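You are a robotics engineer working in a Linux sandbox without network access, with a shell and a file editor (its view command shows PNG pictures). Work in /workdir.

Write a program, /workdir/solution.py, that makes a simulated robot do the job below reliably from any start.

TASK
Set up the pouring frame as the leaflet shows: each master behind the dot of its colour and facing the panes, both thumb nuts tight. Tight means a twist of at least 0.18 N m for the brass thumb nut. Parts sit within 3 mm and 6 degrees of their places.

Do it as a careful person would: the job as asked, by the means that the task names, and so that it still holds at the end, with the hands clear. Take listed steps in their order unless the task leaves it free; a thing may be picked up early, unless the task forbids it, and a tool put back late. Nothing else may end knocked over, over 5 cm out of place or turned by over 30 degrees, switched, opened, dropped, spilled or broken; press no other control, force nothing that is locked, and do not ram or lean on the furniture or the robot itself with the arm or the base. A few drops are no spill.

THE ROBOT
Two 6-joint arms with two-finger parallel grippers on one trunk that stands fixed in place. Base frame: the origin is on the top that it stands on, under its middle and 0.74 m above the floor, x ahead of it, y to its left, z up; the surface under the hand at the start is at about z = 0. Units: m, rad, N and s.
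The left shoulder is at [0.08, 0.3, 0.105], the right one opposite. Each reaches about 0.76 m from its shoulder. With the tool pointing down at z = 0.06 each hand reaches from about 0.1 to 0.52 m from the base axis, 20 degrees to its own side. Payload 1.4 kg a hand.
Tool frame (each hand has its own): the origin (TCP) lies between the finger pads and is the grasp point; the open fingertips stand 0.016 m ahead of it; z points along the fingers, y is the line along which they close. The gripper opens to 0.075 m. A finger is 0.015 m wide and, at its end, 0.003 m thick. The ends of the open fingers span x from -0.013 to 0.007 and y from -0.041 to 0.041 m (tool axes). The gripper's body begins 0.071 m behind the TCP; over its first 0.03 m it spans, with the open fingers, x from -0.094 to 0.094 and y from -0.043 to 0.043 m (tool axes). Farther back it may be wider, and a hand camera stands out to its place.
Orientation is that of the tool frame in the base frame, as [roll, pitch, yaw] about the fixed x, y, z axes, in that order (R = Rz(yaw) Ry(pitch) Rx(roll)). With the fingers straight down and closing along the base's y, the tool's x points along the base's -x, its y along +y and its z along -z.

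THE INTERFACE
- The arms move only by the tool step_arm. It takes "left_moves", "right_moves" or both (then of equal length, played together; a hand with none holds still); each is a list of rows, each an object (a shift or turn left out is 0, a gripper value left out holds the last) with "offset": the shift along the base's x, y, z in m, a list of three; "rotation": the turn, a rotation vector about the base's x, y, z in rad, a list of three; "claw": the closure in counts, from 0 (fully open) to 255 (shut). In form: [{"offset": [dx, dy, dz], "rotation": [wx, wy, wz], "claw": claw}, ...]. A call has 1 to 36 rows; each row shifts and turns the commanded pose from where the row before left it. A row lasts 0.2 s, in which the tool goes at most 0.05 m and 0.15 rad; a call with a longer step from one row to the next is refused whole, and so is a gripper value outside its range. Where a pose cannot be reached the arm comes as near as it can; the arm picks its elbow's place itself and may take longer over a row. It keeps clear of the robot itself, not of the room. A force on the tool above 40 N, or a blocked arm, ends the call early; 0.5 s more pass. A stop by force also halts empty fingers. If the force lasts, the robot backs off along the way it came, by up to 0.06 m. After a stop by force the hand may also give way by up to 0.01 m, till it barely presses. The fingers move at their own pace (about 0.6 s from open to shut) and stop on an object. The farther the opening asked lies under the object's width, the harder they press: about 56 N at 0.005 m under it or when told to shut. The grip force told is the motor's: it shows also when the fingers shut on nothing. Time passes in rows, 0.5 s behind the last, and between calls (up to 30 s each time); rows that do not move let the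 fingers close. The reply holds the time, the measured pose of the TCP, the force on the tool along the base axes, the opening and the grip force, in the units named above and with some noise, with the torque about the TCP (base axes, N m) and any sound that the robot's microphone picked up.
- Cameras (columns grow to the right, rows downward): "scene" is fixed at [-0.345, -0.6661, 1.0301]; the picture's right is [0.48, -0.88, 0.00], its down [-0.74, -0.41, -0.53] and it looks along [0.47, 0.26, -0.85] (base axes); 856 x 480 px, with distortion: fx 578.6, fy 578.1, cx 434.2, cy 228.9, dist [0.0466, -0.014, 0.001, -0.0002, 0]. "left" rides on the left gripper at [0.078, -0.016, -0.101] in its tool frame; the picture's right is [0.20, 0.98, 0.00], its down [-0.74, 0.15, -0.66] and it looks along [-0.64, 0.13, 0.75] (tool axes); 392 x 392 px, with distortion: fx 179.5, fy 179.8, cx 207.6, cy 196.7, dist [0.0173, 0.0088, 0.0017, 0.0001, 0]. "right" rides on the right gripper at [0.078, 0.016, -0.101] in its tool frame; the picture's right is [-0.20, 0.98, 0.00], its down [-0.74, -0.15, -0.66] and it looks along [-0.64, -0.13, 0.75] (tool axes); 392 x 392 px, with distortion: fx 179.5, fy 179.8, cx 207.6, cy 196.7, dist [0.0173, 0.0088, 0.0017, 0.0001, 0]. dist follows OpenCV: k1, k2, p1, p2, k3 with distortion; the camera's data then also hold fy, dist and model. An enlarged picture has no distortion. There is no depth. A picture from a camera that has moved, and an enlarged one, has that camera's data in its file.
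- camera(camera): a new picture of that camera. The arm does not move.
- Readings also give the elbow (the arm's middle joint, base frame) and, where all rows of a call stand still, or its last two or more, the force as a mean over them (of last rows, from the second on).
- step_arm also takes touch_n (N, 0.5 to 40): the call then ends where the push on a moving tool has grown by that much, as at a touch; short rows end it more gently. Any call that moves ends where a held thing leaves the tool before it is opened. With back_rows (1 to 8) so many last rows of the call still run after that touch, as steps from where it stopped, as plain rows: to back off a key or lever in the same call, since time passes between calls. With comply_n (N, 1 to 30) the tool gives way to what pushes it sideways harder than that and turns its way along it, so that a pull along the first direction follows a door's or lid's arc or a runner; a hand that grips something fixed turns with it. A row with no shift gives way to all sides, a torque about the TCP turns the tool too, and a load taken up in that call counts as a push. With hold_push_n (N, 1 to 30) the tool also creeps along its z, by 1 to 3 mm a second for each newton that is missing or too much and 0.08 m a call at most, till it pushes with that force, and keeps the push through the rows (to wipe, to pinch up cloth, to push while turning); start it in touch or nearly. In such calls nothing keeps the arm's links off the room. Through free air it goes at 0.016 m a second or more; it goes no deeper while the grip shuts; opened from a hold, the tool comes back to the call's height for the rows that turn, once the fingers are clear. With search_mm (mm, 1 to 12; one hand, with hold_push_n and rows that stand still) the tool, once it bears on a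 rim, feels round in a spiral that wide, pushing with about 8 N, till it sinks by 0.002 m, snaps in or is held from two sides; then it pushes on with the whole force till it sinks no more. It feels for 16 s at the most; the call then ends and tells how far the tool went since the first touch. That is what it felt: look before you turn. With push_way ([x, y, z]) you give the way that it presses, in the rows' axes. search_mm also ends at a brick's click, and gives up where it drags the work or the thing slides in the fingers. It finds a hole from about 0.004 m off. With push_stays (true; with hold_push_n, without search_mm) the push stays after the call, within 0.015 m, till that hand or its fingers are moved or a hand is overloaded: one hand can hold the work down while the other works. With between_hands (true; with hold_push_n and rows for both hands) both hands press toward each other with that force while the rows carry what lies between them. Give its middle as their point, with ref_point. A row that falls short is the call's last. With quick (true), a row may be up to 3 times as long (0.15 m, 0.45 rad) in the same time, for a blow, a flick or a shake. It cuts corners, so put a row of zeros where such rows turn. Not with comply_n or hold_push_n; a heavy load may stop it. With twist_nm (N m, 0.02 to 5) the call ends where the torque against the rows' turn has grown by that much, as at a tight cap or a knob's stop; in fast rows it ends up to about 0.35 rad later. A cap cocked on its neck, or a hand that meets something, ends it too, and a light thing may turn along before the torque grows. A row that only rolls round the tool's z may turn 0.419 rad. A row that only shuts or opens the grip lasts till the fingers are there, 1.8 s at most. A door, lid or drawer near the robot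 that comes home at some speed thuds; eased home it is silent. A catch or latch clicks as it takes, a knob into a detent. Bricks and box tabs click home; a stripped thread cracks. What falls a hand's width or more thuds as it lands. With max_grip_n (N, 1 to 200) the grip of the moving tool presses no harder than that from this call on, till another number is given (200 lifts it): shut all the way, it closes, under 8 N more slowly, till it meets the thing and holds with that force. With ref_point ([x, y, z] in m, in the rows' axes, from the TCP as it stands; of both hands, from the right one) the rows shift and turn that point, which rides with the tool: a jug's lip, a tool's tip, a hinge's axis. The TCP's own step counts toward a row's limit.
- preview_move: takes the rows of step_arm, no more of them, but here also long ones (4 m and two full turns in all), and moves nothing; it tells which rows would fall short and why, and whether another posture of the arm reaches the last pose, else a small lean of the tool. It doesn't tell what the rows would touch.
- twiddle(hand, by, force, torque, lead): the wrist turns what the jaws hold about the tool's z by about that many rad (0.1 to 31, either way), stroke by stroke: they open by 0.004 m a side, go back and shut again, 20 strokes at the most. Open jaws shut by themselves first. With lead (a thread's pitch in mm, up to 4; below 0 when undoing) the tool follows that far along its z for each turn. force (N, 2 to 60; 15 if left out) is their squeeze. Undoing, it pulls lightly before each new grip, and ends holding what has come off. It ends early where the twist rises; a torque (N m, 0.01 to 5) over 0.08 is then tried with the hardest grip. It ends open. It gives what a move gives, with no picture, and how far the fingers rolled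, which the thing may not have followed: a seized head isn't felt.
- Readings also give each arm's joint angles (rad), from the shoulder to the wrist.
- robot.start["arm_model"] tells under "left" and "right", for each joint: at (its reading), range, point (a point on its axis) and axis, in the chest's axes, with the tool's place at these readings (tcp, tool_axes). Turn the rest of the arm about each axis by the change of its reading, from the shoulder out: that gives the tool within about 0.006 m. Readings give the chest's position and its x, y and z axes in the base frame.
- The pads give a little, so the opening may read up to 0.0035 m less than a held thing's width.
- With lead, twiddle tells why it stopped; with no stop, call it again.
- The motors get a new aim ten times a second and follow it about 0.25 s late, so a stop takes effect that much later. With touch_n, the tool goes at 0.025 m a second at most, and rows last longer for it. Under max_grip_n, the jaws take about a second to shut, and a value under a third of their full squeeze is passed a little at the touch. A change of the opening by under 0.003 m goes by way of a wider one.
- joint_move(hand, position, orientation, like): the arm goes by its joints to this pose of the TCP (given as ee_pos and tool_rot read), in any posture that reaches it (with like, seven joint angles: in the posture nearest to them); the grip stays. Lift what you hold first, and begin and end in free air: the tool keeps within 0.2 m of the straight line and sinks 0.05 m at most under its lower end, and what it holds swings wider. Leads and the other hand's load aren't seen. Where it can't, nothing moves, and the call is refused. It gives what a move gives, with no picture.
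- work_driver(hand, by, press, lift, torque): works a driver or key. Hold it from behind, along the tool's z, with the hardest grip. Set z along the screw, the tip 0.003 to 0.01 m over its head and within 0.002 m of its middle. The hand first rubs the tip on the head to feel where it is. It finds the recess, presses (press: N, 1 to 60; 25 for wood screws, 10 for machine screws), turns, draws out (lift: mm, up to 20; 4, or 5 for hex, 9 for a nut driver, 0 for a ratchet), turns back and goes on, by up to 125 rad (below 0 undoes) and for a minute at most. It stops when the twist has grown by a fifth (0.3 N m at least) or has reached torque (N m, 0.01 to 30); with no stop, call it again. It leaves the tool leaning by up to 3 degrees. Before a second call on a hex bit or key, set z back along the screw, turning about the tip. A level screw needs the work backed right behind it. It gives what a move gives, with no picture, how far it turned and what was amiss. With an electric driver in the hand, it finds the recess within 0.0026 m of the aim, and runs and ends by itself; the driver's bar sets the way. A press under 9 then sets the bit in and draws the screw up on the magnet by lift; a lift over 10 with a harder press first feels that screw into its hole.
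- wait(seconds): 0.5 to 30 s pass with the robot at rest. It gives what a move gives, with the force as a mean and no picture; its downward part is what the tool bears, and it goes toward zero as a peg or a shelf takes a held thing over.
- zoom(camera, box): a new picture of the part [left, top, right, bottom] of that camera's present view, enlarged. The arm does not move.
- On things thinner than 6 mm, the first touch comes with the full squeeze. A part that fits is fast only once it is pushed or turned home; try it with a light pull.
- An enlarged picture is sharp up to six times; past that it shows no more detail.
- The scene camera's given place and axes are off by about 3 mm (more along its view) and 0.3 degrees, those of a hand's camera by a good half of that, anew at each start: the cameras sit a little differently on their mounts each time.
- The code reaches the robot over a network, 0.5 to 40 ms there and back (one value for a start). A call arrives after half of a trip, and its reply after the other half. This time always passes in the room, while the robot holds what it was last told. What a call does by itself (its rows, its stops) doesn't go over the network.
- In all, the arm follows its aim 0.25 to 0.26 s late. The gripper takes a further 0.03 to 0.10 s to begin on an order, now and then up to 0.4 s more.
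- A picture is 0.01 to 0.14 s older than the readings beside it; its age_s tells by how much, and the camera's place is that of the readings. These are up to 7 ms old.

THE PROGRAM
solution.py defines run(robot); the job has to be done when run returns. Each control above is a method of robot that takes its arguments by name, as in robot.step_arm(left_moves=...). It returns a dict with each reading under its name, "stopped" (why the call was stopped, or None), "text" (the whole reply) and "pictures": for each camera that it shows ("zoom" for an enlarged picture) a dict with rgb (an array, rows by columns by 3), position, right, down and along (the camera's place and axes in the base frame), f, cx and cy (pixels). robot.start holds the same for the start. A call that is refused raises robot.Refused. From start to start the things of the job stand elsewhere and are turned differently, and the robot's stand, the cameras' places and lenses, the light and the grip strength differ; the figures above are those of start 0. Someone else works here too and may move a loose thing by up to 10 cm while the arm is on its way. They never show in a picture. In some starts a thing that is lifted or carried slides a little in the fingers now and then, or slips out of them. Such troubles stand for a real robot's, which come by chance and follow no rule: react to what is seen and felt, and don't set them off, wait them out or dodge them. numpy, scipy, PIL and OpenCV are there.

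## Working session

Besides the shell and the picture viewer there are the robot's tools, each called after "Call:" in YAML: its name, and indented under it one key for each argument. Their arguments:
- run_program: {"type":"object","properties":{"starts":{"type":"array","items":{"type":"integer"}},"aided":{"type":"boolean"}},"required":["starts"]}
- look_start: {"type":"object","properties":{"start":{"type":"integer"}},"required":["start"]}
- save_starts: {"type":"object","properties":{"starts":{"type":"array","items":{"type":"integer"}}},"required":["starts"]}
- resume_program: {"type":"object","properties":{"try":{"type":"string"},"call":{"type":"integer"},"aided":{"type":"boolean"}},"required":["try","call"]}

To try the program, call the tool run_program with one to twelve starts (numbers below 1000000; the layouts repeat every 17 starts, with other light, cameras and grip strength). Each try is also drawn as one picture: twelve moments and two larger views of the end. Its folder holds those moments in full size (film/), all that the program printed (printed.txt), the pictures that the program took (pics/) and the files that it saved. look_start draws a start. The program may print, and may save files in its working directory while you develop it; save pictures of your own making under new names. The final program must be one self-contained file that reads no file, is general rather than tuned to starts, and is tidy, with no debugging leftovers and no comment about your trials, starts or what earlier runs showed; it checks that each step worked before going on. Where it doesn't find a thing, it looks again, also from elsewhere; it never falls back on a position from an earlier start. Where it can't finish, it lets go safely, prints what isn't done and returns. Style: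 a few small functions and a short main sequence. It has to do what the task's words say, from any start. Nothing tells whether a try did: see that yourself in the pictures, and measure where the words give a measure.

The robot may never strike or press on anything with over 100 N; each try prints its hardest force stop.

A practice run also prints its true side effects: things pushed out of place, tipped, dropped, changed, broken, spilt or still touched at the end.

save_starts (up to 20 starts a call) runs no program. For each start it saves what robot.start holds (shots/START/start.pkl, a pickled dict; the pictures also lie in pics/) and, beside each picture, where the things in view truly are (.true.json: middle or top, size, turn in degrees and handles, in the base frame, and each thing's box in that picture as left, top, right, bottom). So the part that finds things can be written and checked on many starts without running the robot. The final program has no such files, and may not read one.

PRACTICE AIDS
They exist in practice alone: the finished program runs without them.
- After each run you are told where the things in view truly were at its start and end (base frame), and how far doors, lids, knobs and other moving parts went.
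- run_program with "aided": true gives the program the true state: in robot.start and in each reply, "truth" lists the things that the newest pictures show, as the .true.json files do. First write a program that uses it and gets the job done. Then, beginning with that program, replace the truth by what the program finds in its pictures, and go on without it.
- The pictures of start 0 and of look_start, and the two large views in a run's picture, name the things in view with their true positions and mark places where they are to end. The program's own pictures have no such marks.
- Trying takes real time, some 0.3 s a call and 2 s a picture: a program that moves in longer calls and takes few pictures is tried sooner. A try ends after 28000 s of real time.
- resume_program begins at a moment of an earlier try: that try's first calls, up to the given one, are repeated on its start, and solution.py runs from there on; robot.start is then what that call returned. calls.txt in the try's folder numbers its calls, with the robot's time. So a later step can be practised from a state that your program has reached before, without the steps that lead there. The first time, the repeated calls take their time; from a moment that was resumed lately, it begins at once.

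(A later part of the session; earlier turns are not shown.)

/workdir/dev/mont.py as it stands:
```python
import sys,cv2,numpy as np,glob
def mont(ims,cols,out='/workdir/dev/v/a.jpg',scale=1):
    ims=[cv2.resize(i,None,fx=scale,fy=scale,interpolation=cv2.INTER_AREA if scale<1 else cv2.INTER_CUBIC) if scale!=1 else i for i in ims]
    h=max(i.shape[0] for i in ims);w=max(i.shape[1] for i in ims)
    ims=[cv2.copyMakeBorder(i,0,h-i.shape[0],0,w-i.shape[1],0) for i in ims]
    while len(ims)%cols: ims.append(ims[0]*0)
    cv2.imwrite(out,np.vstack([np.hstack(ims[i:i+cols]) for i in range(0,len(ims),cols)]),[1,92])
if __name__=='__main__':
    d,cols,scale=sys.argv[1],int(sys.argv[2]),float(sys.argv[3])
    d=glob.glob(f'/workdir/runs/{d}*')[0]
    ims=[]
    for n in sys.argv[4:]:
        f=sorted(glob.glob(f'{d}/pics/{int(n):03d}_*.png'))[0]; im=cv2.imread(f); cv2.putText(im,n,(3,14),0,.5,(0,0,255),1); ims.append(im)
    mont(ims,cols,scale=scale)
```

Call:
run_program:
  starts: [8,11,13,2]
  aided: true

```text
start 8: the program ran to its end; ended at 15 s after 21 calls; force stops 0; side effects: none; picture: runs/009_start8/film.png
truly, at the start (base frame, m): pouring frame middle [0.322, 0.177, 0.056], turned -92.0 degrees; brass sprue former middle [0.122, -0.054, 0.011], turned -81.0 degrees; silver signet master middle [0.331, -0.119, 0.026], turned -90.0 degrees; brass sprue former middle [0.398, 0.066, 0.011], turned 82.0 degrees; gold band master middle [0.331, -0.031, 0.025], turned -90.0 degrees; brass sprue former middle [0.242, 0.134, 0.011], turned 8.0 degrees; copper stone master middle [0.331, -0.163, 0.029], turned -90.0 degrees; brass sprue former middle [0.244, 0.038, 0.011], turned 54.0 degrees; teal heart master middle [0.331, -0.075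, 0.025], turned -90.0 degrees; aluminium divider middle [0.26, 0.393, 0.044], turned 8.0 degrees; aluminium divider middle [0.314, 0.401, 0.044], turned 8.0 degrees; aluminium divider middle [0.369, 0.408, 0.044], turned 8.0 degrees; clear pane middle [0.398, -0.135, 0.04], turned -94.0 degrees; clear pane middle [0.44, -0.138, 0.04], turned -94.0 degrees; blue top plate middle [0.447, 0.17, 0.005], turned -90.0 degrees; brass thumb nut middle [0.282, -0.282, 0.008], turned -106.0 degrees
truly, at the end (base frame, m): pouring frame middle [0.322, 0.177, 0.056], turned -92.0 degrees; brass sprue former middle [0.122, -0.054, 0.011], turned -81.0 degrees; brass sprue former middle [0.242, 0.134, 0.011], turned 8.0 degrees; brass sprue former middle [0.244, 0.038, 0.011], turned 54.0 degrees; aluminium divider middle [0.26, 0.393, 0.044], turned 8.0 degrees; aluminium divider middle [0.314, 0.401, 0.044], turned 8.0 degrees; aluminium divider middle [0.369, 0.408, 0.044], turned 8.0 degrees; clear pane middle [0.44, -0.138, 0.04], turned -94.0 degrees; blue top plate middle [0.447, 0.17, 0.005], turned -90.0 degrees; valve parts board middle [0.262, -0.469, 0.01], turned -90.0 degrees; wax runner middle [0.279, 0.504, 0.009], turned -70.0 degrees; wax runner middle [0.279, 0.605, 0.009], turned -90.0 degrees; divider board middle [0.314, 0.401, 0.008], turned -82.0 degrees
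[-0.0125  0.5168  0.17  ] [-1.894 -0.304  0.     1.899  1.197  1.571  0.   ]
[-0.0134 -0.5163  0.1689] [-1.899 -0.302  0.     1.902  1.194  1.569 -0.005]
<class 'list'>
{'name': 'pouring frame', 'centre': [0.322, 0.177, 0.056], 'size': [0.256, 0.084, 0.112], 'yaw': -92.0, 'tilt': 0, 'foot_top_z': [0.0, 0.112]}
{'name': 'brass sprue former', 'centre': [0.122, -0.054, 0.011], 'size': [0.016, 0.016, 0.022], 'yaw': -81.0, 'tilt': 0, 'foot_top_z': [0.0, 0.022]}
{'name': 'silver signet master', 'centre': [0.331, -0.119, 0.026], 'size': [0.023, 0.011, 0.041], 'yaw': -90.0, 'tilt': 0, 'foot_top_z': [0.005, 0.046]}
{'name': 'brass sprue former', 'centre': [0.242, 0.134, 0.011], 'size': [0.016, 0.016, 0.022], 'yaw': 8.0, 'tilt': 0, 'foot_top_z': [0.0, 0.022]}
{'name': 'copper stone master', 'centre': [0.331, -0.163, 0.029], 'size': [0.023, 0.01, 0.047], 'yaw': -90.0, 'tilt': 0, 'foot_top_z': [0.005, 0.052]}
{'name': 'brass sprue former', 'centre': [0.244, 0.038, 0.011], 'size': [0.016, 0.016, 0.022], 'yaw': 54.0, 'tilt': 0, 'foot_top_z': [0.0, 0.022]}
{'name': 'aluminium divider', 'centre': [0.26, 0.393, 0.044], 'size': [0.006, 0.024, 0.08], 'yaw': 8.0, 'tilt': 0, 'foot_top_z': [0.004, 0.084]}
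{'name': 'aluminium divider', 'centre': [0.314, 0.401, 0.044], 'size': [0.006, 0.024, 0.08], 'yaw': 8.0, 'tilt': 0, 'foot_top_z': [0.004, 0.084]}
{'name': 'aluminium divider', 'centre': [0.369, 0.408, 0.044], 'size': [0.006, 0.024, 0.08], 'yaw': 8.0, 'tilt': 0, 'foot_top_z': [0.004, 0.084]}
{'name': 'clear pane', 'centre': [0.398, -0.135, 0.04], 'size': [0.206, 0.004, 0.07], 'yaw': -94.0, 'tilt': 0, 'foot_top_z': [0.005, 0.075]}
{'name': 'clear pane', 'centre': [0.44, -0.138, 0.04], 'size': [0.206, 0.004, 0.07], 'yaw': -94.0, 'tilt': 0, 'foot_top_z': [0.005, 0.075]}
{'name': 'blue top plate', 'centre': [0.447, 0.17, 0.005], 'size': [0.238, 0.044, 0.01], 'yaw': -90.0, 'tilt': 0, 'foot_top_z': [0.0, 0.01]}
{'name': 'brass thumb nut', 'centre': [0.282, -0.282, 0.008], 'size': [0.026, 0.026, 0.016], 'yaw': -106.0, 'tilt': 0, 'foot_top_z': [0.0, 0.016]}
{'name': 'valve parts board', 'centre': [0.262, -0.469, 0.01], 'size': [0.096, 0.2, 0.02], 'yaw': -90.0, 'tilt': 0, 'foot_top_z': [0.0, 0.02]}
{'name': 'copper nozzle tip', 'centre': [0.286, -0.445, 0.03], 'size': [0.014, 0.014, 0.022], 'yaw': -90.0, 'tilt': 0, 'foot_top_z': [0.019, 0.041]}
{'name': 'wax runner', 'centre': [0.279, 0.504, 0.009], 'size': [0.065, 0.063, 0.018], 'yaw': -70.0, 'tilt': 0, 'foot_top_z': [0.0, 0.018]}

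start 11: the program ran to its end; ended at 15 s after 21 calls; force stops 0; side effects: none; picture: runs/009_start11/film.png
truly, at the start (base frame, m): pouring frame middle [0.346, 0.172, 0.056], turned -85.0 degrees; brass sprue former middle [0.492, -0.081, 0.011], turned -37.0 degrees; silver signet master middle [0.31, -0.09, 0.026], turned -86.0 degrees; brass sprue former middle [0.254, 0.218, 0.011], turned 93.0 degrees; gold band master middle [0.303, -0.002, 0.025], turned -86.0 degrees; brass sprue former middle [0.264, 0.137, 0.011], turned -39.0 degrees; copper stone master middle [0.314, -0.134, 0.029], turned -86.0 degrees; brass sprue former middle [0.189, -0.026, 0.011], turned -39.0 degrees; teal heart master middle [0.307, -0.046, 0.025], turned -86.0 degrees; aluminium divider middle [0.287, 0.388, 0.044], turned 7.0 degrees; aluminium divider middle [0.342, 0.395, 0.044], turned 7.0 degrees; clear pane middle [0.397, -0.107, 0.04], turned -92.0 degrees; clear pane middle [0.439, -0.109, 0.04], turned -92.0 degrees; blue top plate middle [0.455, 0.197, 0.005], turned -93.0 degrees; brass thumb nut middle [0.268, -0.215, 0.008], turned 146.0 degrees; brass thumb nut middle [0.331, -0.257, 0.008], turned 57.0 degrees
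truly, at the end (base frame, m): pouring frame middle [0.346, 0.172, 0.056], turned -85.0 degrees; brass sprue former middle [0.492, -0.081, 0.011], turned -37.0 degrees; silver signet master middle [0.31, -0.09, 0.026], turned -86.0 degrees; brass sprue former middle [0.254, 0.218, 0.011], turned 93.0 degrees; gold band master middle [0.303, -0.002, 0.025], turned -86.0 degrees; brass sprue former middle [0.264, 0.137, 0.011], turned -39.0 degrees; copper stone master middle [0.314, -0.134, 0.029], turned -86.0 degrees; brass sprue former middle [0.189, -0.026, 0.011], turned -39.0 degrees; teal heart master middle [0.307, -0.046, 0.025], turned -86.0 degrees; aluminium divider middle [0.232, 0.382, 0.044], turned 7.0 degrees; aluminium divider middle [0.287, 0.388, 0.044], turned 7.0 degrees; aluminium divider middle [0.342, 0.395, 0.044], turned 7.0 degrees; clear pane middle [0.397, -0.107, 0.04], turned -92.0 degrees; clear pane middle [0.439, -0.109, 0.04], turned -92.0 degrees; blue top plate middle [0.455, 0.197, 0.005], turned -93.0 degrees; brass thumb nut middle [0.268, -0.215, 0.008], turned 146.0 degrees
179  0.1677] [-1.881 -0.305  0.     1.909  1.185  1.574  0.012]
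[-0.0136 -0.5151  0.1683] [-1.901 -0.307  0.     1.908  1.194  1.567 -0.007]
<class 'list'>
{'name': 'pouring frame', 'centre': [0.346, 0.172, 0.056], 'size': [0.256, 0.084, 0.112], 'yaw': -85.0, 'tilt': 0, 'foot_top_z': [0.0, 0.112]}
{'name': 'brass sprue former', 'centre': [0.492, -0.081, 0.011], 'size': [0.016, 0.016, 0.022], 'yaw': -37.0, 'tilt': 0, 'foot_top_z': [0.0, 0.022]}
{'name': 'silver signet master', 'centre': [0.31, -0.09, 0.026], 'size': [0.023, 0.011, 0.041], 'yaw': -86.0, 'tilt': 0, 'foot_top_z': [0.005, 0.046]}
{'name': 'brass sprue former', 'centre': [0.254, 0.218, 0.011], 'size': [0.016, 0.016, 0.022], 'yaw': 93.0, 'tilt': 0, 'foot_top_z': [0.0, 0.022]}
{'name': 'gold band master', 'centre': [0.303, -0.002, 0.025], 'size': [0.023, 0.009, 0.04], 'yaw': -86.0, 'tilt': 0, 'foot_top_z': [0.005, 0.045]}
{'name': 'brass sprue former', 'centre': [0.264, 0.137, 0.011], 'size': [0.016, 0.016, 0.022], 'yaw': -39.0, 'tilt': 0, 'foot_top_z': [0.0, 0.022]}
{'name': 'copper stone master', 'centre': [0.314, -0.134, 0.029], 'size': [0.023, 0.01, 0.047], 'yaw': -86.0, 'tilt': 0, 'foot_top_z': [0.005, 0.052]}
{'name': 'brass sprue former', 'centre': [0.189, -0.026, 0.011], 'size': [0.016, 0.016, 0.022], 'yaw': -39.0, 'tilt': 0, 'foot_top_z': [0.0, 0.022]}
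{'name': 'teal heart master', 'centre': [0.307, -0.046, 0.025], 'size': [0.026, 0.006, 0.039], 'yaw': -86.0, 'tilt': 0, 'foot_top_z': [0.005, 0.044]}
{'name': 'aluminium divider', 'centre': [0.232, 0.382, 0.044], 'size': [0.006, 0.024, 0.08], 'yaw': 7.0, 'tilt': 0, 'foot_top_z': [0.004, 0.084]}
{'name': 'aluminium divider', 'centre': [0.287, 0.388, 0.044], 'size': [0.006, 0.024, 0.08], 'yaw': 7.0, 'tilt': 0, 'foot_top_z': [0.004, 0.084]}
{'name': 'aluminium divider', 'centre': [0.342, 0.395, 0.044], 'size': [0.006, 0.024, 0.08], 'yaw': 7.0, 'tilt': 0, 'foot_top_z': [0.004, 0.084]}
{'name': 'clear pane', 'centre': [0.397, -0.107, 0.04], 'size': [0.206, 0.004, 0.07], 'yaw': -92.0, 'tilt': 0, 'foot_top_z': [0.005, 0.075]}
{'name': 'clear pane', 'centre': [0.439, -0.109, 0.04], 'size': [0.206, 0.004, 0.07], 'yaw': -92.0, 'tilt': 0, 'foot_top_z': [0.005, 0.075]}
{'name': 'blue top plate', 'centre': [0.455, 0.197, 0.005], 'size': [0.238, 0.044, 0.01], 'yaw': -93.0, 'tilt': 0, 'foot_top_z': [0.0, 0.01]}
{'name': 'brass thumb nut', 'centre': [0.268, -0.215, 0.008], 'size': [0.026, 0.026, 0.016], 'yaw': 146.0, 'tilt': 0, 'foot_top_z': [0.0, 0.016]}

start 13: the program ran to its end; ended at 15 s after 21 calls; force stops 0; side effects: none; picture: runs/009_start13/film.png
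truly, at the start (base frame, m): pouring frame middle [0.302, -0.229, 0.056], turned -100.0 degrees; brass sprue former middle [0.183, -0.348, 0.011], turned -62.0 degrees; brass sprue former middle [0.265, -0.67, 0.011], turned -136.0 degrees; gold band master middle [0.23, -0.443, 0.025], turned -100.0 degrees; brass sprue former middle [0.192, -0.151, 0.011], turned -21.0 degrees; copper stone master middle [0.207, -0.573, 0.029], turned -100.0 degrees; brass sprue former middle [0.23, -0.723, 0.011], turned -153.0 degrees; aluminium divider middle [0.272, -0.051, 0.044], turned 2.0 degrees; aluminium divider middle [0.327, -0.049, 0.044], turned 2.0 degrees; aluminium divider middle [0.382, -0.046, 0.044], turned 2.0 degrees; clear pane middle [0.409, -0.54, 0.04], turned -93.0 degrees; clear pane middle [0.451, -0.542, 0.04], turned -93.0 degrees; blue top plate middle [0.45, -0.232, 0.005], turned -87.0 degrees; brass thumb nut middle [0.184, -0.652, 0.008], turned -60.0 degrees; rubber sprue base middle [0.422, 0.165, 0.01], turned -90.0 degrees; wax runner middle [0.279, 0.205, 0.009], turned -90.0 degrees
truly, at the end (base frame, m): pouring frame middle [0.302, -0.229, 0.056], turned -100.0 degrees; brass sprue former middle [0.183, -0.348, 0.011], turned -62.0 degrees; silver signet master middle [0.215, -0.53, 0.026], turned -100.0 degrees; gold band master middle [0.23, -0.443, 0.025], turned -100.0 degrees; brass sprue former middle [0.192, -0.151, 0.011], turned -21.0 degrees; brass sprue former middle [0.23, -0.723, 0.011], turned -153.0 degrees; teal heart master middle [0.222, -0.486, 0.025], turned -100.0 degrees; aluminium divider middle [0.272, -0.051, 0.044], turned 2.0 degrees; aluminium divider middle [0.327, -0.049, 0.044], turned 2.0 degrees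; aluminium divider middle [0.382, -0.046, 0.044], turned 2.0 degrees; clear pane middle [0.409, -0.54, 0.04], turned -93.0 degrees; clear pane middle [0.451, -0.542, 0.04], turned -93.0 degrees; blue top plate middle [0.45, -0.232, 0.005], turned -87.0 degrees; brass thumb nut middle [0.184, -0.652, 0.008], turned -60.0 degrees; brass thumb nut middle [0.322, -0.605, 0.008], turned -54.0 degrees; master board middle [0.195, -0.504, 0.007], turned -100.0 degrees
7  0.     1.899  1.196  1.578  0.005]
[-0.0134 -0.5149  0.1692] [-1.901 -0.305  0.     1.902  1.199  1.569 -0.002]
<class 'list'>
{'name': 'pouring frame', 'centre': [0.302, -0.229, 0.056], 'size': [0.256, 0.084, 0.112], 'yaw': -100.0, 'tilt': 0, 'foot_top_z': [0.0, 0.112]}
{'name': 'brass sprue former', 'centre': [0.183, -0.348, 0.011], 'size': [0.016, 0.016, 0.022], 'yaw': -62.0, 'tilt': 0, 'foot_top_z': [0.0, 0.022]}
{'name': 'silver signet master', 'centre': [0.215, -0.53, 0.026], 'size': [0.023, 0.011, 0.041], 'yaw': -100.0, 'tilt': 0, 'foot_top_z': [0.005, 0.046]}
{'name': 'gold band master', 'centre': [0.23, -0.443, 0.025], 'size': [0.023, 0.009, 0.04], 'yaw': -100.0, 'tilt': 0, 'foot_top_z': [0.005, 0.045]}
{'name': 'brass sprue former', 'centre': [0.192, -0.151, 0.011], 'size': [0.016, 0.016, 0.022], 'yaw': -21.0, 'tilt': 0, 'foot_top_z': [0.0, 0.022]}
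{'name': 'teal heart master', 'centre': [0.222, -0.486, 0.025], 'size': [0.026, 0.006, 0.039], 'yaw': -100.0, 'tilt': 0, 'foot_top_z': [0.005, 0.044]}
{'name': 'aluminium divider', 'centre': [0.272, -0.051, 0.044], 'size': [0.006, 0.024, 0.08], 'yaw': 2.0, 'tilt': 0, 'foot_top_z': [0.004, 0.084]}
{'name': 'aluminium divider', 'centre': [0.327, -0.049, 0.044], 'size': [0.006, 0.024, 0.08], 'yaw': 2.0, 'tilt': 0, 'foot_top_z': [0.004, 0.084]}
{'name': 'aluminium divider', 'centre': [0.382, -0.046, 0.044], 'size': [0.006, 0.024, 0.08], 'yaw': 2.0, 'tilt': 0, 'foot_top_z': [0.004, 0.084]}
{'name': 'clear pane', 'centre': [0.409, -0.54, 0.04], 'size': [0.206, 0.004, 0.07], 'yaw': -93.0, 'tilt': 0, 'foot_top_z': [0.005, 0.075]}
{'name': 'clear pane', 'centre': [0.451, -0.542, 0.04], 'size': [0.206, 0.004, 0.07], 'yaw': -93.0, 'tilt': 0, 'foot_top_z': [0.005, 0.075]}
{'name': 'blue top plate', 'centre': [0.45, -0.232, 0.005], 'size': [0.238, 0.044, 0.01], 'yaw': -87.0, 'tilt': 0, 'foot_top_z': [0.0, 0.01]}
{'name': 'brass thumb nut', 'centre': [0.322, -0.605, 0.008], 'size': [0.026, 0.026, 0.016], 'yaw': -54.0, 'tilt': 0, 'foot_top_z': [0.0, 0.016]}
{'name': 'master board', 'centre': [0.195, -0.504, 0.007], 'size': [0.18, 0.092, 0.014], 'yaw': -100.0, 'tilt': 0, 'foot_top_z': [0.0, 0.014]}
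{'name': 'pattern board', 'centre': [0.282, 0.535, 0.007], 'size': [0.204, 0.08, 0.014], 'yaw': -90.0, 'tilt': 0, 'foot_top_z': [0.0, 0.014]}
781 is not a number from 0 to 480
{'name': 'brass strainer', 'centre': [0.19, -0.845, 0.024], 'size': [0.016, 0.016, 0.014], 'yaw': -90.0, 'tilt': 0, 'foot_top_z': [0.017, 0.031]}

start 2: the program ran to its end; ended at 15 s after 21 calls; force stops 0; side effects: none; picture: runs/009_start2/film.png
truly, at the start (base frame, m): pouring frame middle [0.339, 0.187, 0.056], turned -90.0 degrees; brass sprue former middle [0.109, 0.024, 0.011], turned -154.0 degrees; brass sprue former middle [0.259, 0.034, 0.011], turned 39.0 degrees; gold band master middle [0.316, -0.029, 0.025], turned -90.0 degrees; brass sprue former middle [0.314, 0.03, 0.011], turned 122.0 degrees; brass sprue former middle [0.078, -0.093, 0.011], turned -65.0 degrees; teal heart master middle [0.316, -0.073, 0.025], turned -90.0 degrees; aluminium divider middle [0.3, 0.391, 0.044], turned 4.0 degrees; aluminium divider middle [0.355, 0.395, 0.044], turned 4.0 degrees; aluminium divider middle [0.41, 0.399, 0.044], turned 4.0 degrees; clear pane middle [0.404, -0.101, 0.04], turned -72.0 degrees; clear pane middle [0.444, -0.088, 0.04], turned -72.0 degrees; blue top plate middle [0.46, 0.182, 0.005], turned -90.0 degrees; brass thumb nut middle [0.386, -0.25, 0.008], turned -51.0 degrees; brass thumb nut middle [0.2, -0.166, 0.008], turned -74.0 degrees; divider board middle [0.355, 0.395, 0.008], turned -86.0 degrees
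truly, at the end (base frame, m): pouring frame middle [0.339, 0.187, 0.056], turned -90.0 degrees; brass sprue former middle [0.109, 0.024, 0.011], turned -154.0 degrees; silver signet master middle [0.316, -0.117, 0.026], turned -90.0 degrees; copper stone master middle [0.316, -0.161, 0.029], turned -90.0 degrees; brass sprue former middle [0.078, -0.093, 0.011], turned -65.0 degrees; teal heart master middle [0.316, -0.073, 0.025], turned -90.0 degrees; aluminium divider middle [0.3, 0.391, 0.044], turned 4.0 degrees; aluminium divider middle [0.355, 0.395, 0.044], turned 4.0 degrees; aluminium divider middle [0.41, 0.399, 0.044], turned 4.0 degrees; clear pane middle [0.404, -0.101, 0.04], turned -72.0 degrees; clear pane middle [0.444, -0.088, 0.04], turned -72.0 degrees; blue top plate middle [0.46, 0.182, 0.005], turned -90.0 degrees; brass thumb nut middle [0.386, -0.25, 0.008], turned -51.0 degrees; valve plunger middle [0.238, -0.445, 0.035], turned -90.0 degrees; valve parts board middle [0.262, -0.469, 0.01], turned -90.0 degrees; copper nozzle tip middle [0.286, -0.445, 0.03], turned -90.0 degrees
129  0.5169  0.1685] [-1.895 -0.302  0.     1.904  1.192  1.571  0.003]
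[-0.0147 -0.5168  0.1683] [-1.904 -0.3    0.     1.904  1.19   1.566 -0.009]
<class 'list'>
{'name': 'pouring frame', 'centre': [0.339, 0.187, 0.056], 'size': [0.256, 0.084, 0.112], 'yaw': -90.0, 'tilt': 0, 'foot_top_z': [0.0, 0.112]}
{'name': 'brass sprue former', 'centre': [0.109, 0.024, 0.011], 'size': [0.016, 0.016, 0.022], 'yaw': -154.0, 'tilt': 0, 'foot_top_z': [0.0, 0.022]}
{'name': 'silver signet master', 'centre': [0.316, -0.117, 0.026], 'size': [0.023, 0.011, 0.041], 'yaw': -90.0, 'tilt': 0, 'foot_top_z': [0.005, 0.046]}
{'name': 'copper stone master', 'centre': [0.316, -0.161, 0.029], 'size': [0.023, 0.01, 0.047], 'yaw': -90.0, 'tilt': 0, 'foot_top_z': [0.005, 0.052]}
{'name': 'brass sprue former', 'centre': [0.078, -0.093, 0.011], 'size': [0.016, 0.016, 0.022], 'yaw': -65.0, 'tilt': 0, 'foot_top_z': [0.0, 0.022]}
{'name': 'teal heart master', 'centre': [0.316, -0.073, 0.025], 'size': [0.026, 0.006, 0.039], 'yaw': -90.0, 'tilt': 0, 'foot_top_z': [0.005, 0.044]}
{'name': 'aluminium divider', 'centre': [0.3, 0.391, 0.044], 'size': [0.006, 0.024, 0.08], 'yaw': 4.0, 'tilt': 0, 'foot_top_z': [0.004, 0.084]}
{'name': 'aluminium divider', 'centre': [0.355, 0.395, 0.044], 'size': [0.006, 0.024, 0.08], 'yaw': 4.0, 'tilt': 0, 'foot_top_z': [0.004, 0.084]}
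{'name': 'aluminium divider', 'centre': [0.41, 0.399, 0.044], 'size': [0.006, 0.024, 0.08], 'yaw': 4.0, 'tilt': 0, 'foot_top_z': [0.004, 0.084]}
{'name': 'clear pane', 'centre': [0.404, -0.101, 0.04], 'size': [0.206, 0.004, 0.07], 'yaw': -72.0, 'tilt': 0, 'foot_top_z': [0.005, 0.075]}
{'name': 'clear pane', 'centre': [0.444, -0.088, 0.04], 'size': [0.206, 0.004, 0.07], 'yaw': -72.0, 'tilt': 0, 'foot_top_z': [0.005, 0.075]}
{'name': 'blue top plate', 'centre': [0.46, 0.182, 0.005], 'size': [0.238, 0.044, 0.01], 'yaw': -90.0, 'tilt': 0, 'foot_top_z': [0.0, 0.01]}
{'name': 'brass thumb nut', 'centre': [0.386, -0.25, 0.008], 'size': [0.026, 0.026, 0.016], 'yaw': -51.0, 'tilt': 0, 'foot_top_z': [0.0, 0.016]}
{'name': 'valve plunger', 'centre': [0.238, -0.445, 0.035], 'size': [0.015, 0.015, 0.053], 'yaw': -90.0, 'tilt': 0, 'foot_top_z': [0.008, 0.061]}
{'name': 'valve parts board', 'centre': [0.262, -0.469, 0.01], 'size': [0.096, 0.2, 0.02], 'yaw': -90.0, 'tilt': 0, 'foot_top_z': [0.0, 0.02]}
{'name': 'copper nozzle tip', 'centre': [0.286, -0.445, 0.03], 'size': [0.014, 0.014, 0.022], 'yaw': -90.0, 'tilt': 0, 'foot_top_z': [0.019, 0.041]}
```

```bash
cd /workdir; ls runs runs/*start8/pics
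```

```text
runs:
002_start1
003_start1
004_start1
005_start6
006_start6
007_start6
007_start7
008_start6
009_start11
009_start13
009_start2
009_start8

runs/009_start8/pics:
000_left.json
000_left.png
000_right.json
000_right.png
000_scene.json
000_scene.png
007_scene.json
007_scene.png
008_zoom.json
008_zoom.png
009_zoom.json
009_zoom.png
010_zoom.json
010_zoom.png
011_zoom.json
011_zoom.png
012_zoom.json
012_zoom.png
013_zoom.json
013_zoom.png
014_zoom.json
014_zoom.png
015_zoom.json
015_zoom.png
016_zoom.json
016_zoom.png
017_zoom.json
017_zoom.png
018_zoom.json
018_zoom.png
019_zoom.json
019_zoom.png
020_zoom.json
020_zoom.png
021_zoom.json
021_zoom.png
022_zoom.json
022_zoom.png
023_zoom.json
023_zoom.png
```

```bash
cd /workdir; python3 - <<'E'
import sys; sys.path.insert(0,'dev')
from mont import mont
import pickle,cv2
ims=[]
for s in (8,11,13,2):
    log=pickle.load(open(f'runs/009_start{s}/log.pkl','rb')); ims.append(log[0][1]['pictures']['scene']['rgb'][:,:,::-1])
    print([ (i,t['name'][-8:],r['pictures']['zoom']['rgb'].shape[:2],round(r['pictures']['zoom']['f'])) for i,(t,r) in enumerate(log) if i][:4])
mont(ims,2)
log=pickle.load(open(f'runs/009_start8/log.pkl','rb')); ims=[]
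for t,r in log[1:]:
    if any(k in t['name'] for k in ('master','thumb','former')):
        im=r['pictures']['zoom']['rgb'][:,:,::-1]; h,w=im.shape[:2]; ims.append(cv2.resize(im[h//2-130:h//2+130,w//2-100:w//2+100],None,fx=2,fy=2,interpolation=cv2.INTER_CUBIC))
mont(ims,4,'dev/v/b.jpg')
E
```

```text
[(1, 'ng frame', (479, 856), 1996), (2, 'e former', (479, 856), 3303), (3, 't master', (479, 856), 3281), (4, 'e former', (479, 856), 3278)]
[(1, 'ng frame', (479, 856), 2015), (2, 'e former', (479, 856), 3964), (3, 't master', (479, 856), 3949), (4, 'e former', (479, 856), 3933)]
[(1, 'ng frame', (479, 856), 2116), (2, 'e former', (479, 856), 3965), (3, 't master', (479, 856), 3939), (4, 'd master', (479, 856), 3939)]
[(1, 'ng frame', (479, 856), 2659), (2, 'e former', (479, 856), 3970), (3, 't master', (479, 856), 3947), (4, 'e master', (479, 856), 3974)]
```

View /workdir/dev/v/a.jpg

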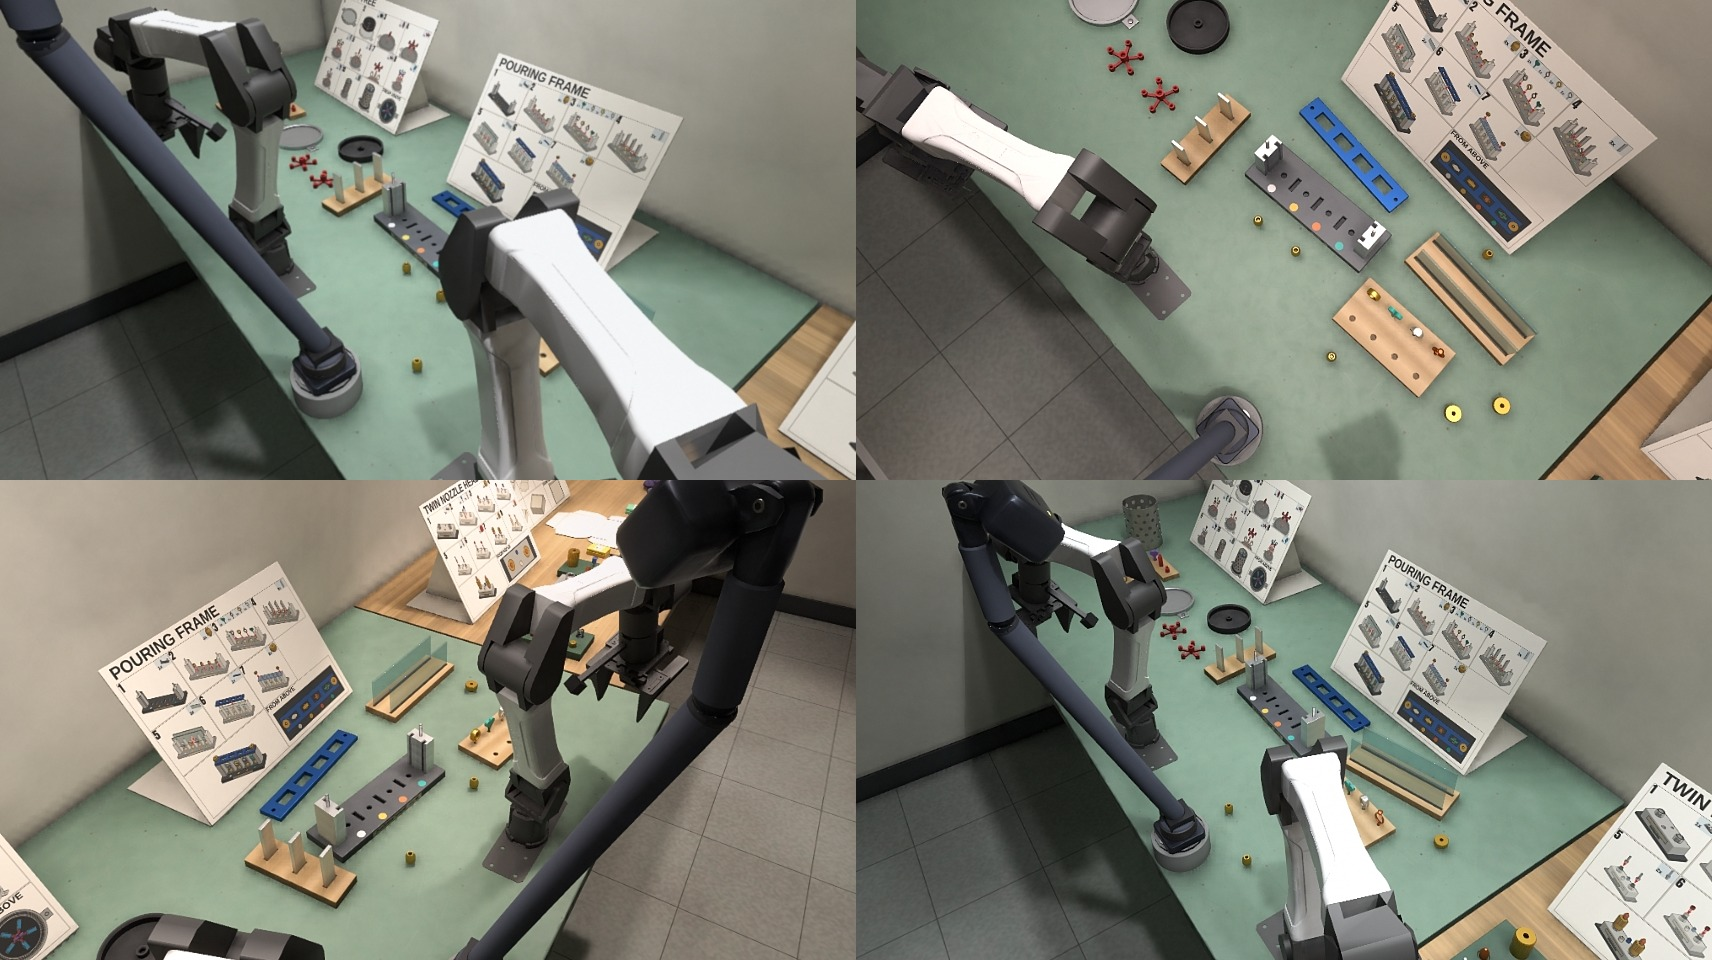

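View /workdir/dev/v/b.jpg

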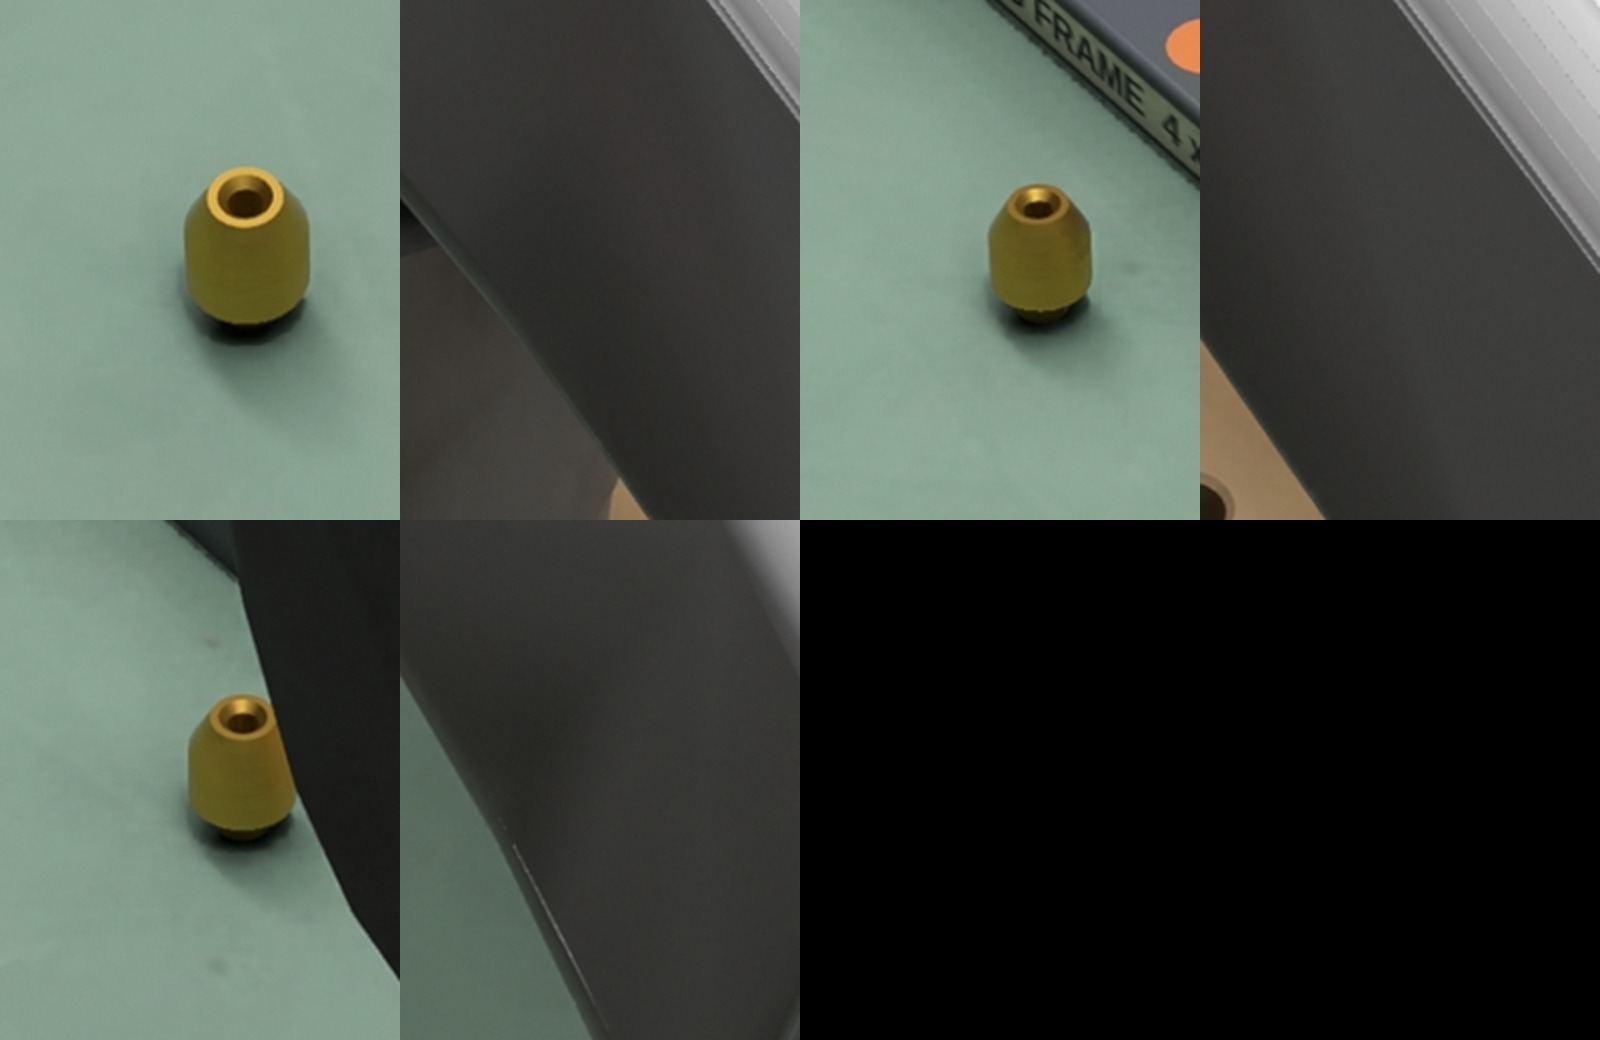

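```bash
cd /workdir; python3 - <<'E'
import sys; sys.path.insert(0,'dev')
from mont import mont
import pickle,cv2
ims=[]
for s in (13,2,11):
  log=pickle.load(open(f'runs/009_start{s}/log.pkl','rb'))
  for t,r in log[1:]:
    if any(t['name'].endswith(k) for k in ('master','thumb nut')):
        im=r['pictures']['zoom']['rgb'][:,:,::-1]; h,w=im.shape[:2]; ims.append(cv2.resize(im[h//2-100:h//2+100,w//2-80:w//2+80],None,fx=2,fy=2,interpolation=cv2.INTER_CUBIC))
mont(ims,6,'dev/v/b.jpg')
E
```

```text
(no output)
```

View /workdir/dev/v/b.jpg

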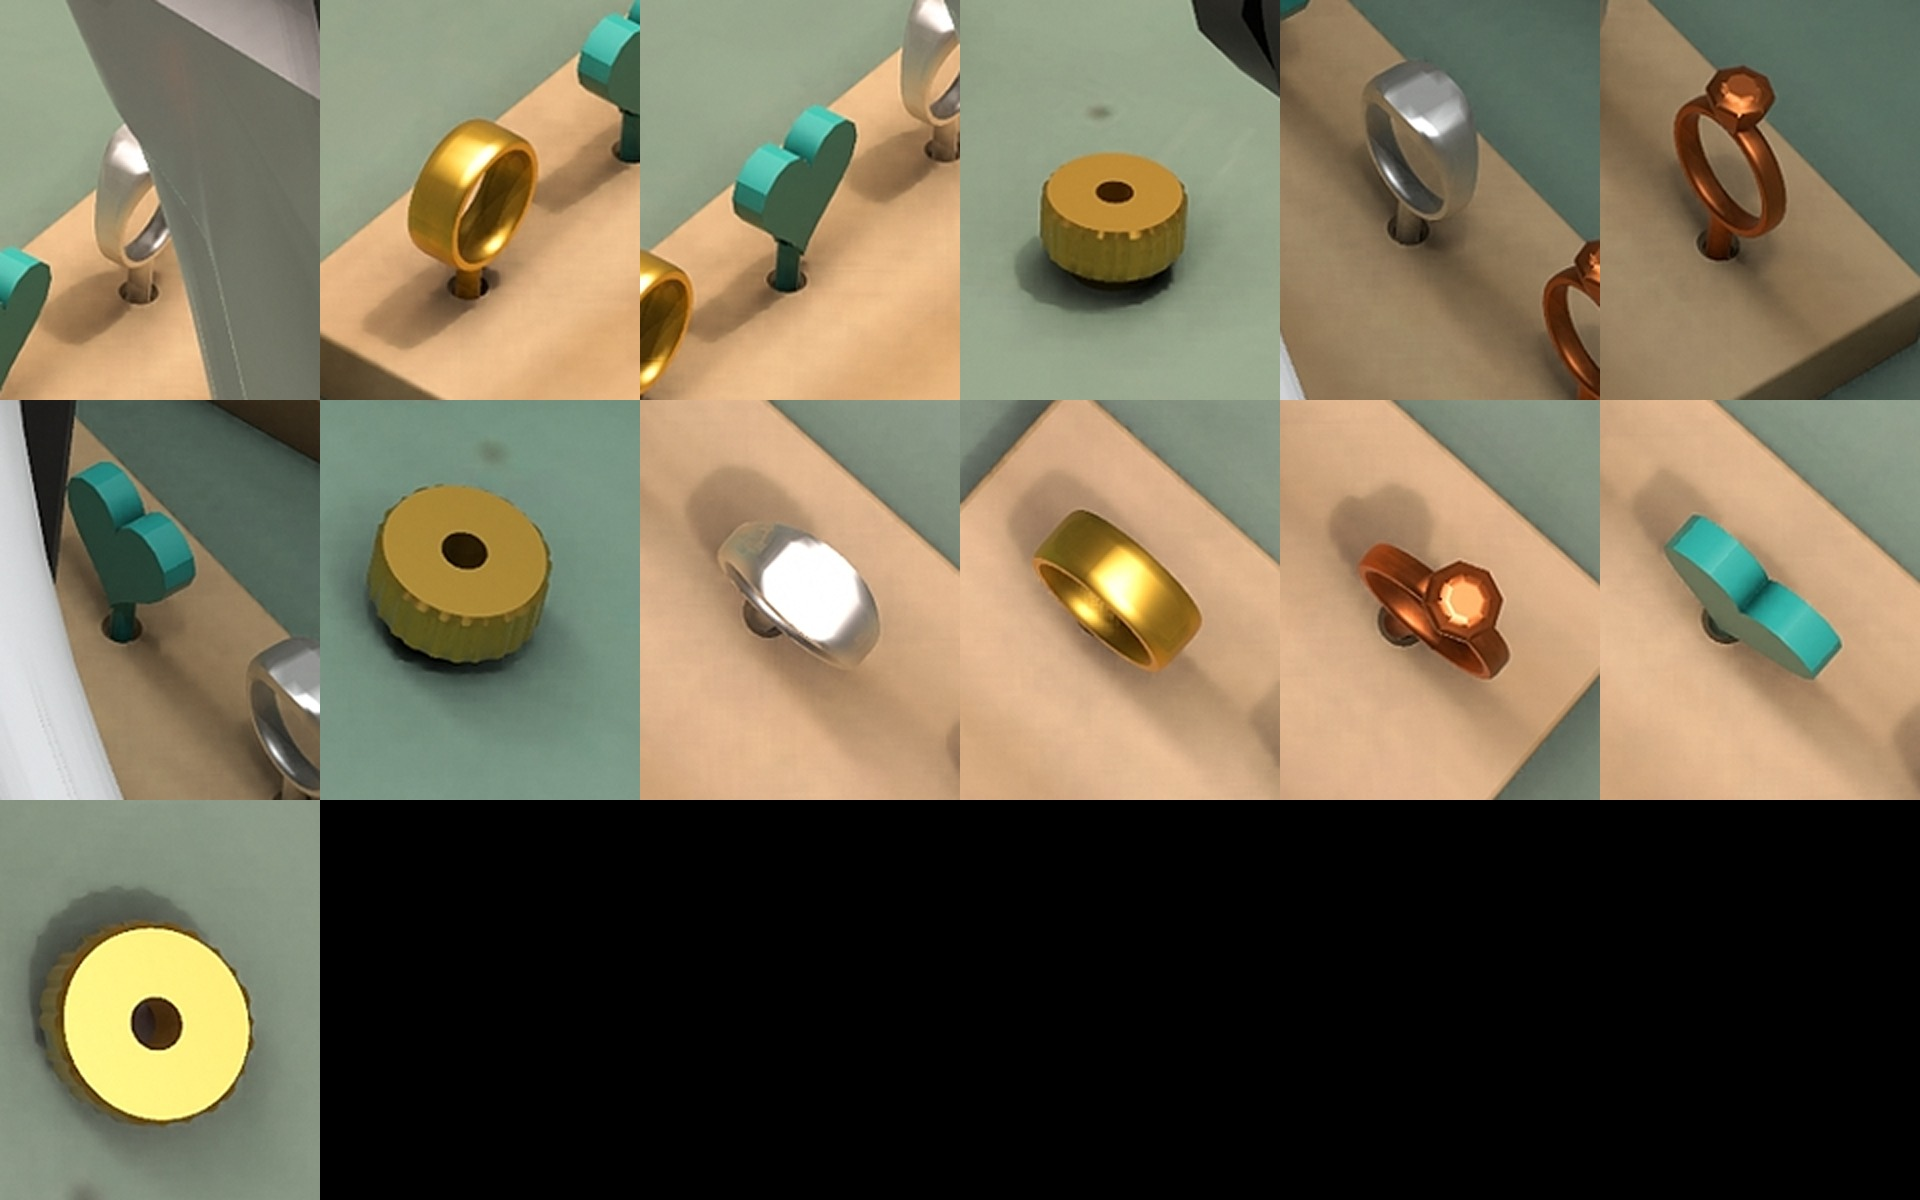

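```bash
cd /workdir
python3 - <<'E'
import sys; sys.path.insert(0,'dev')
from mont import mont
import pickle,cv2,numpy as np
from vis import *
# rectified top views of boards
log=pickle.load(open(f'runs/009_start11/log.pkl','rb'))
l5=pickle.load(open(f'runs/005_start6/log.pkl','rb'))
for i,e in enumerate(l5[:6]): print(i,type(e),e['pictures']['zoom']['rgb'].shape,e['pictures']['zoom']['f'])
mont([e['pictures']['zoom']['rgb'][:,:,::-1] for e in l5[1:5]],2)
E
python3 dev/err2.py | grep -A1 all
```

```text
0 <class 'dict'> (479, 856, 3) 3524.2
1 <class 'dict'> (479, 856, 3) 3527.9
2 <class 'dict'> (479, 856, 3) 3527.9
3 <class 'dict'> (479, 856, 3) 3531.6
4 <class 'dict'> (479, 856, 3) 3527.9
007_start6 left 43 all rms deg [0.58 0.4  0.26] mm [1.82 1.27 1.33]
    off [ 1.35 -0.19 -0.96  4.24 -1.1  -0.66] flex [0.04 0.17 0.43 1.25 0.28] tool [ 0.08 -0.01 -0.67] [-0.22  0.18  2.42] base [-0.11 -0.2  -1.77] [ 9.29  1.81 -3.98]
--
007_start6 right 61 all rms deg [0.17 0.11 0.15] mm [0.83 0.73 0.59]
    off [ 0.67  0.03  0.09 -1.67  0.43 -0.38] flex [ 0.06 -0.    0.32  0.96  0.28] tool [ 0.14 -0.15 -0.36] [ 0.38 -0.28  0.89] base [ 0.05 -0.89 -0.93] [-4.52  3.45 -2.11]
--
007_start7 left 57 all rms deg [0.31 0.45 0.29] mm [1.34 0.72 1.1 ]
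    off [-1.13  0.1  -1.53 -2.79 -1.56 -0.54] flex [ 0.04  0.29 -0.01  0.75  0.24] tool [ 0.08  0.03 -0.5 ] [ 0.04 -0.58  2.16] base [-0.02 -0.85  1.03] [-6.34 -4.13 -1.92]
--
007_start7 right 62 all rms deg [0.17 0.13 0.21] mm [0.7  0.88 0.7 ]
    off [ 0.79 -0.29  0.28 -0.98  1.19 -1.07] flex [ 0.04 -0.05  0.37  0.77  0.71] tool [-0.04 -0.24 -0.98] [ 0.85 -1.18 -0.45] base [-0.34 -0.55  0.09] [-1.31 -1.17 -4.2 ]Traceback (most recent call last):
  File "<stdin>", line 8, in <module>
KeyError: 'zoom'
```

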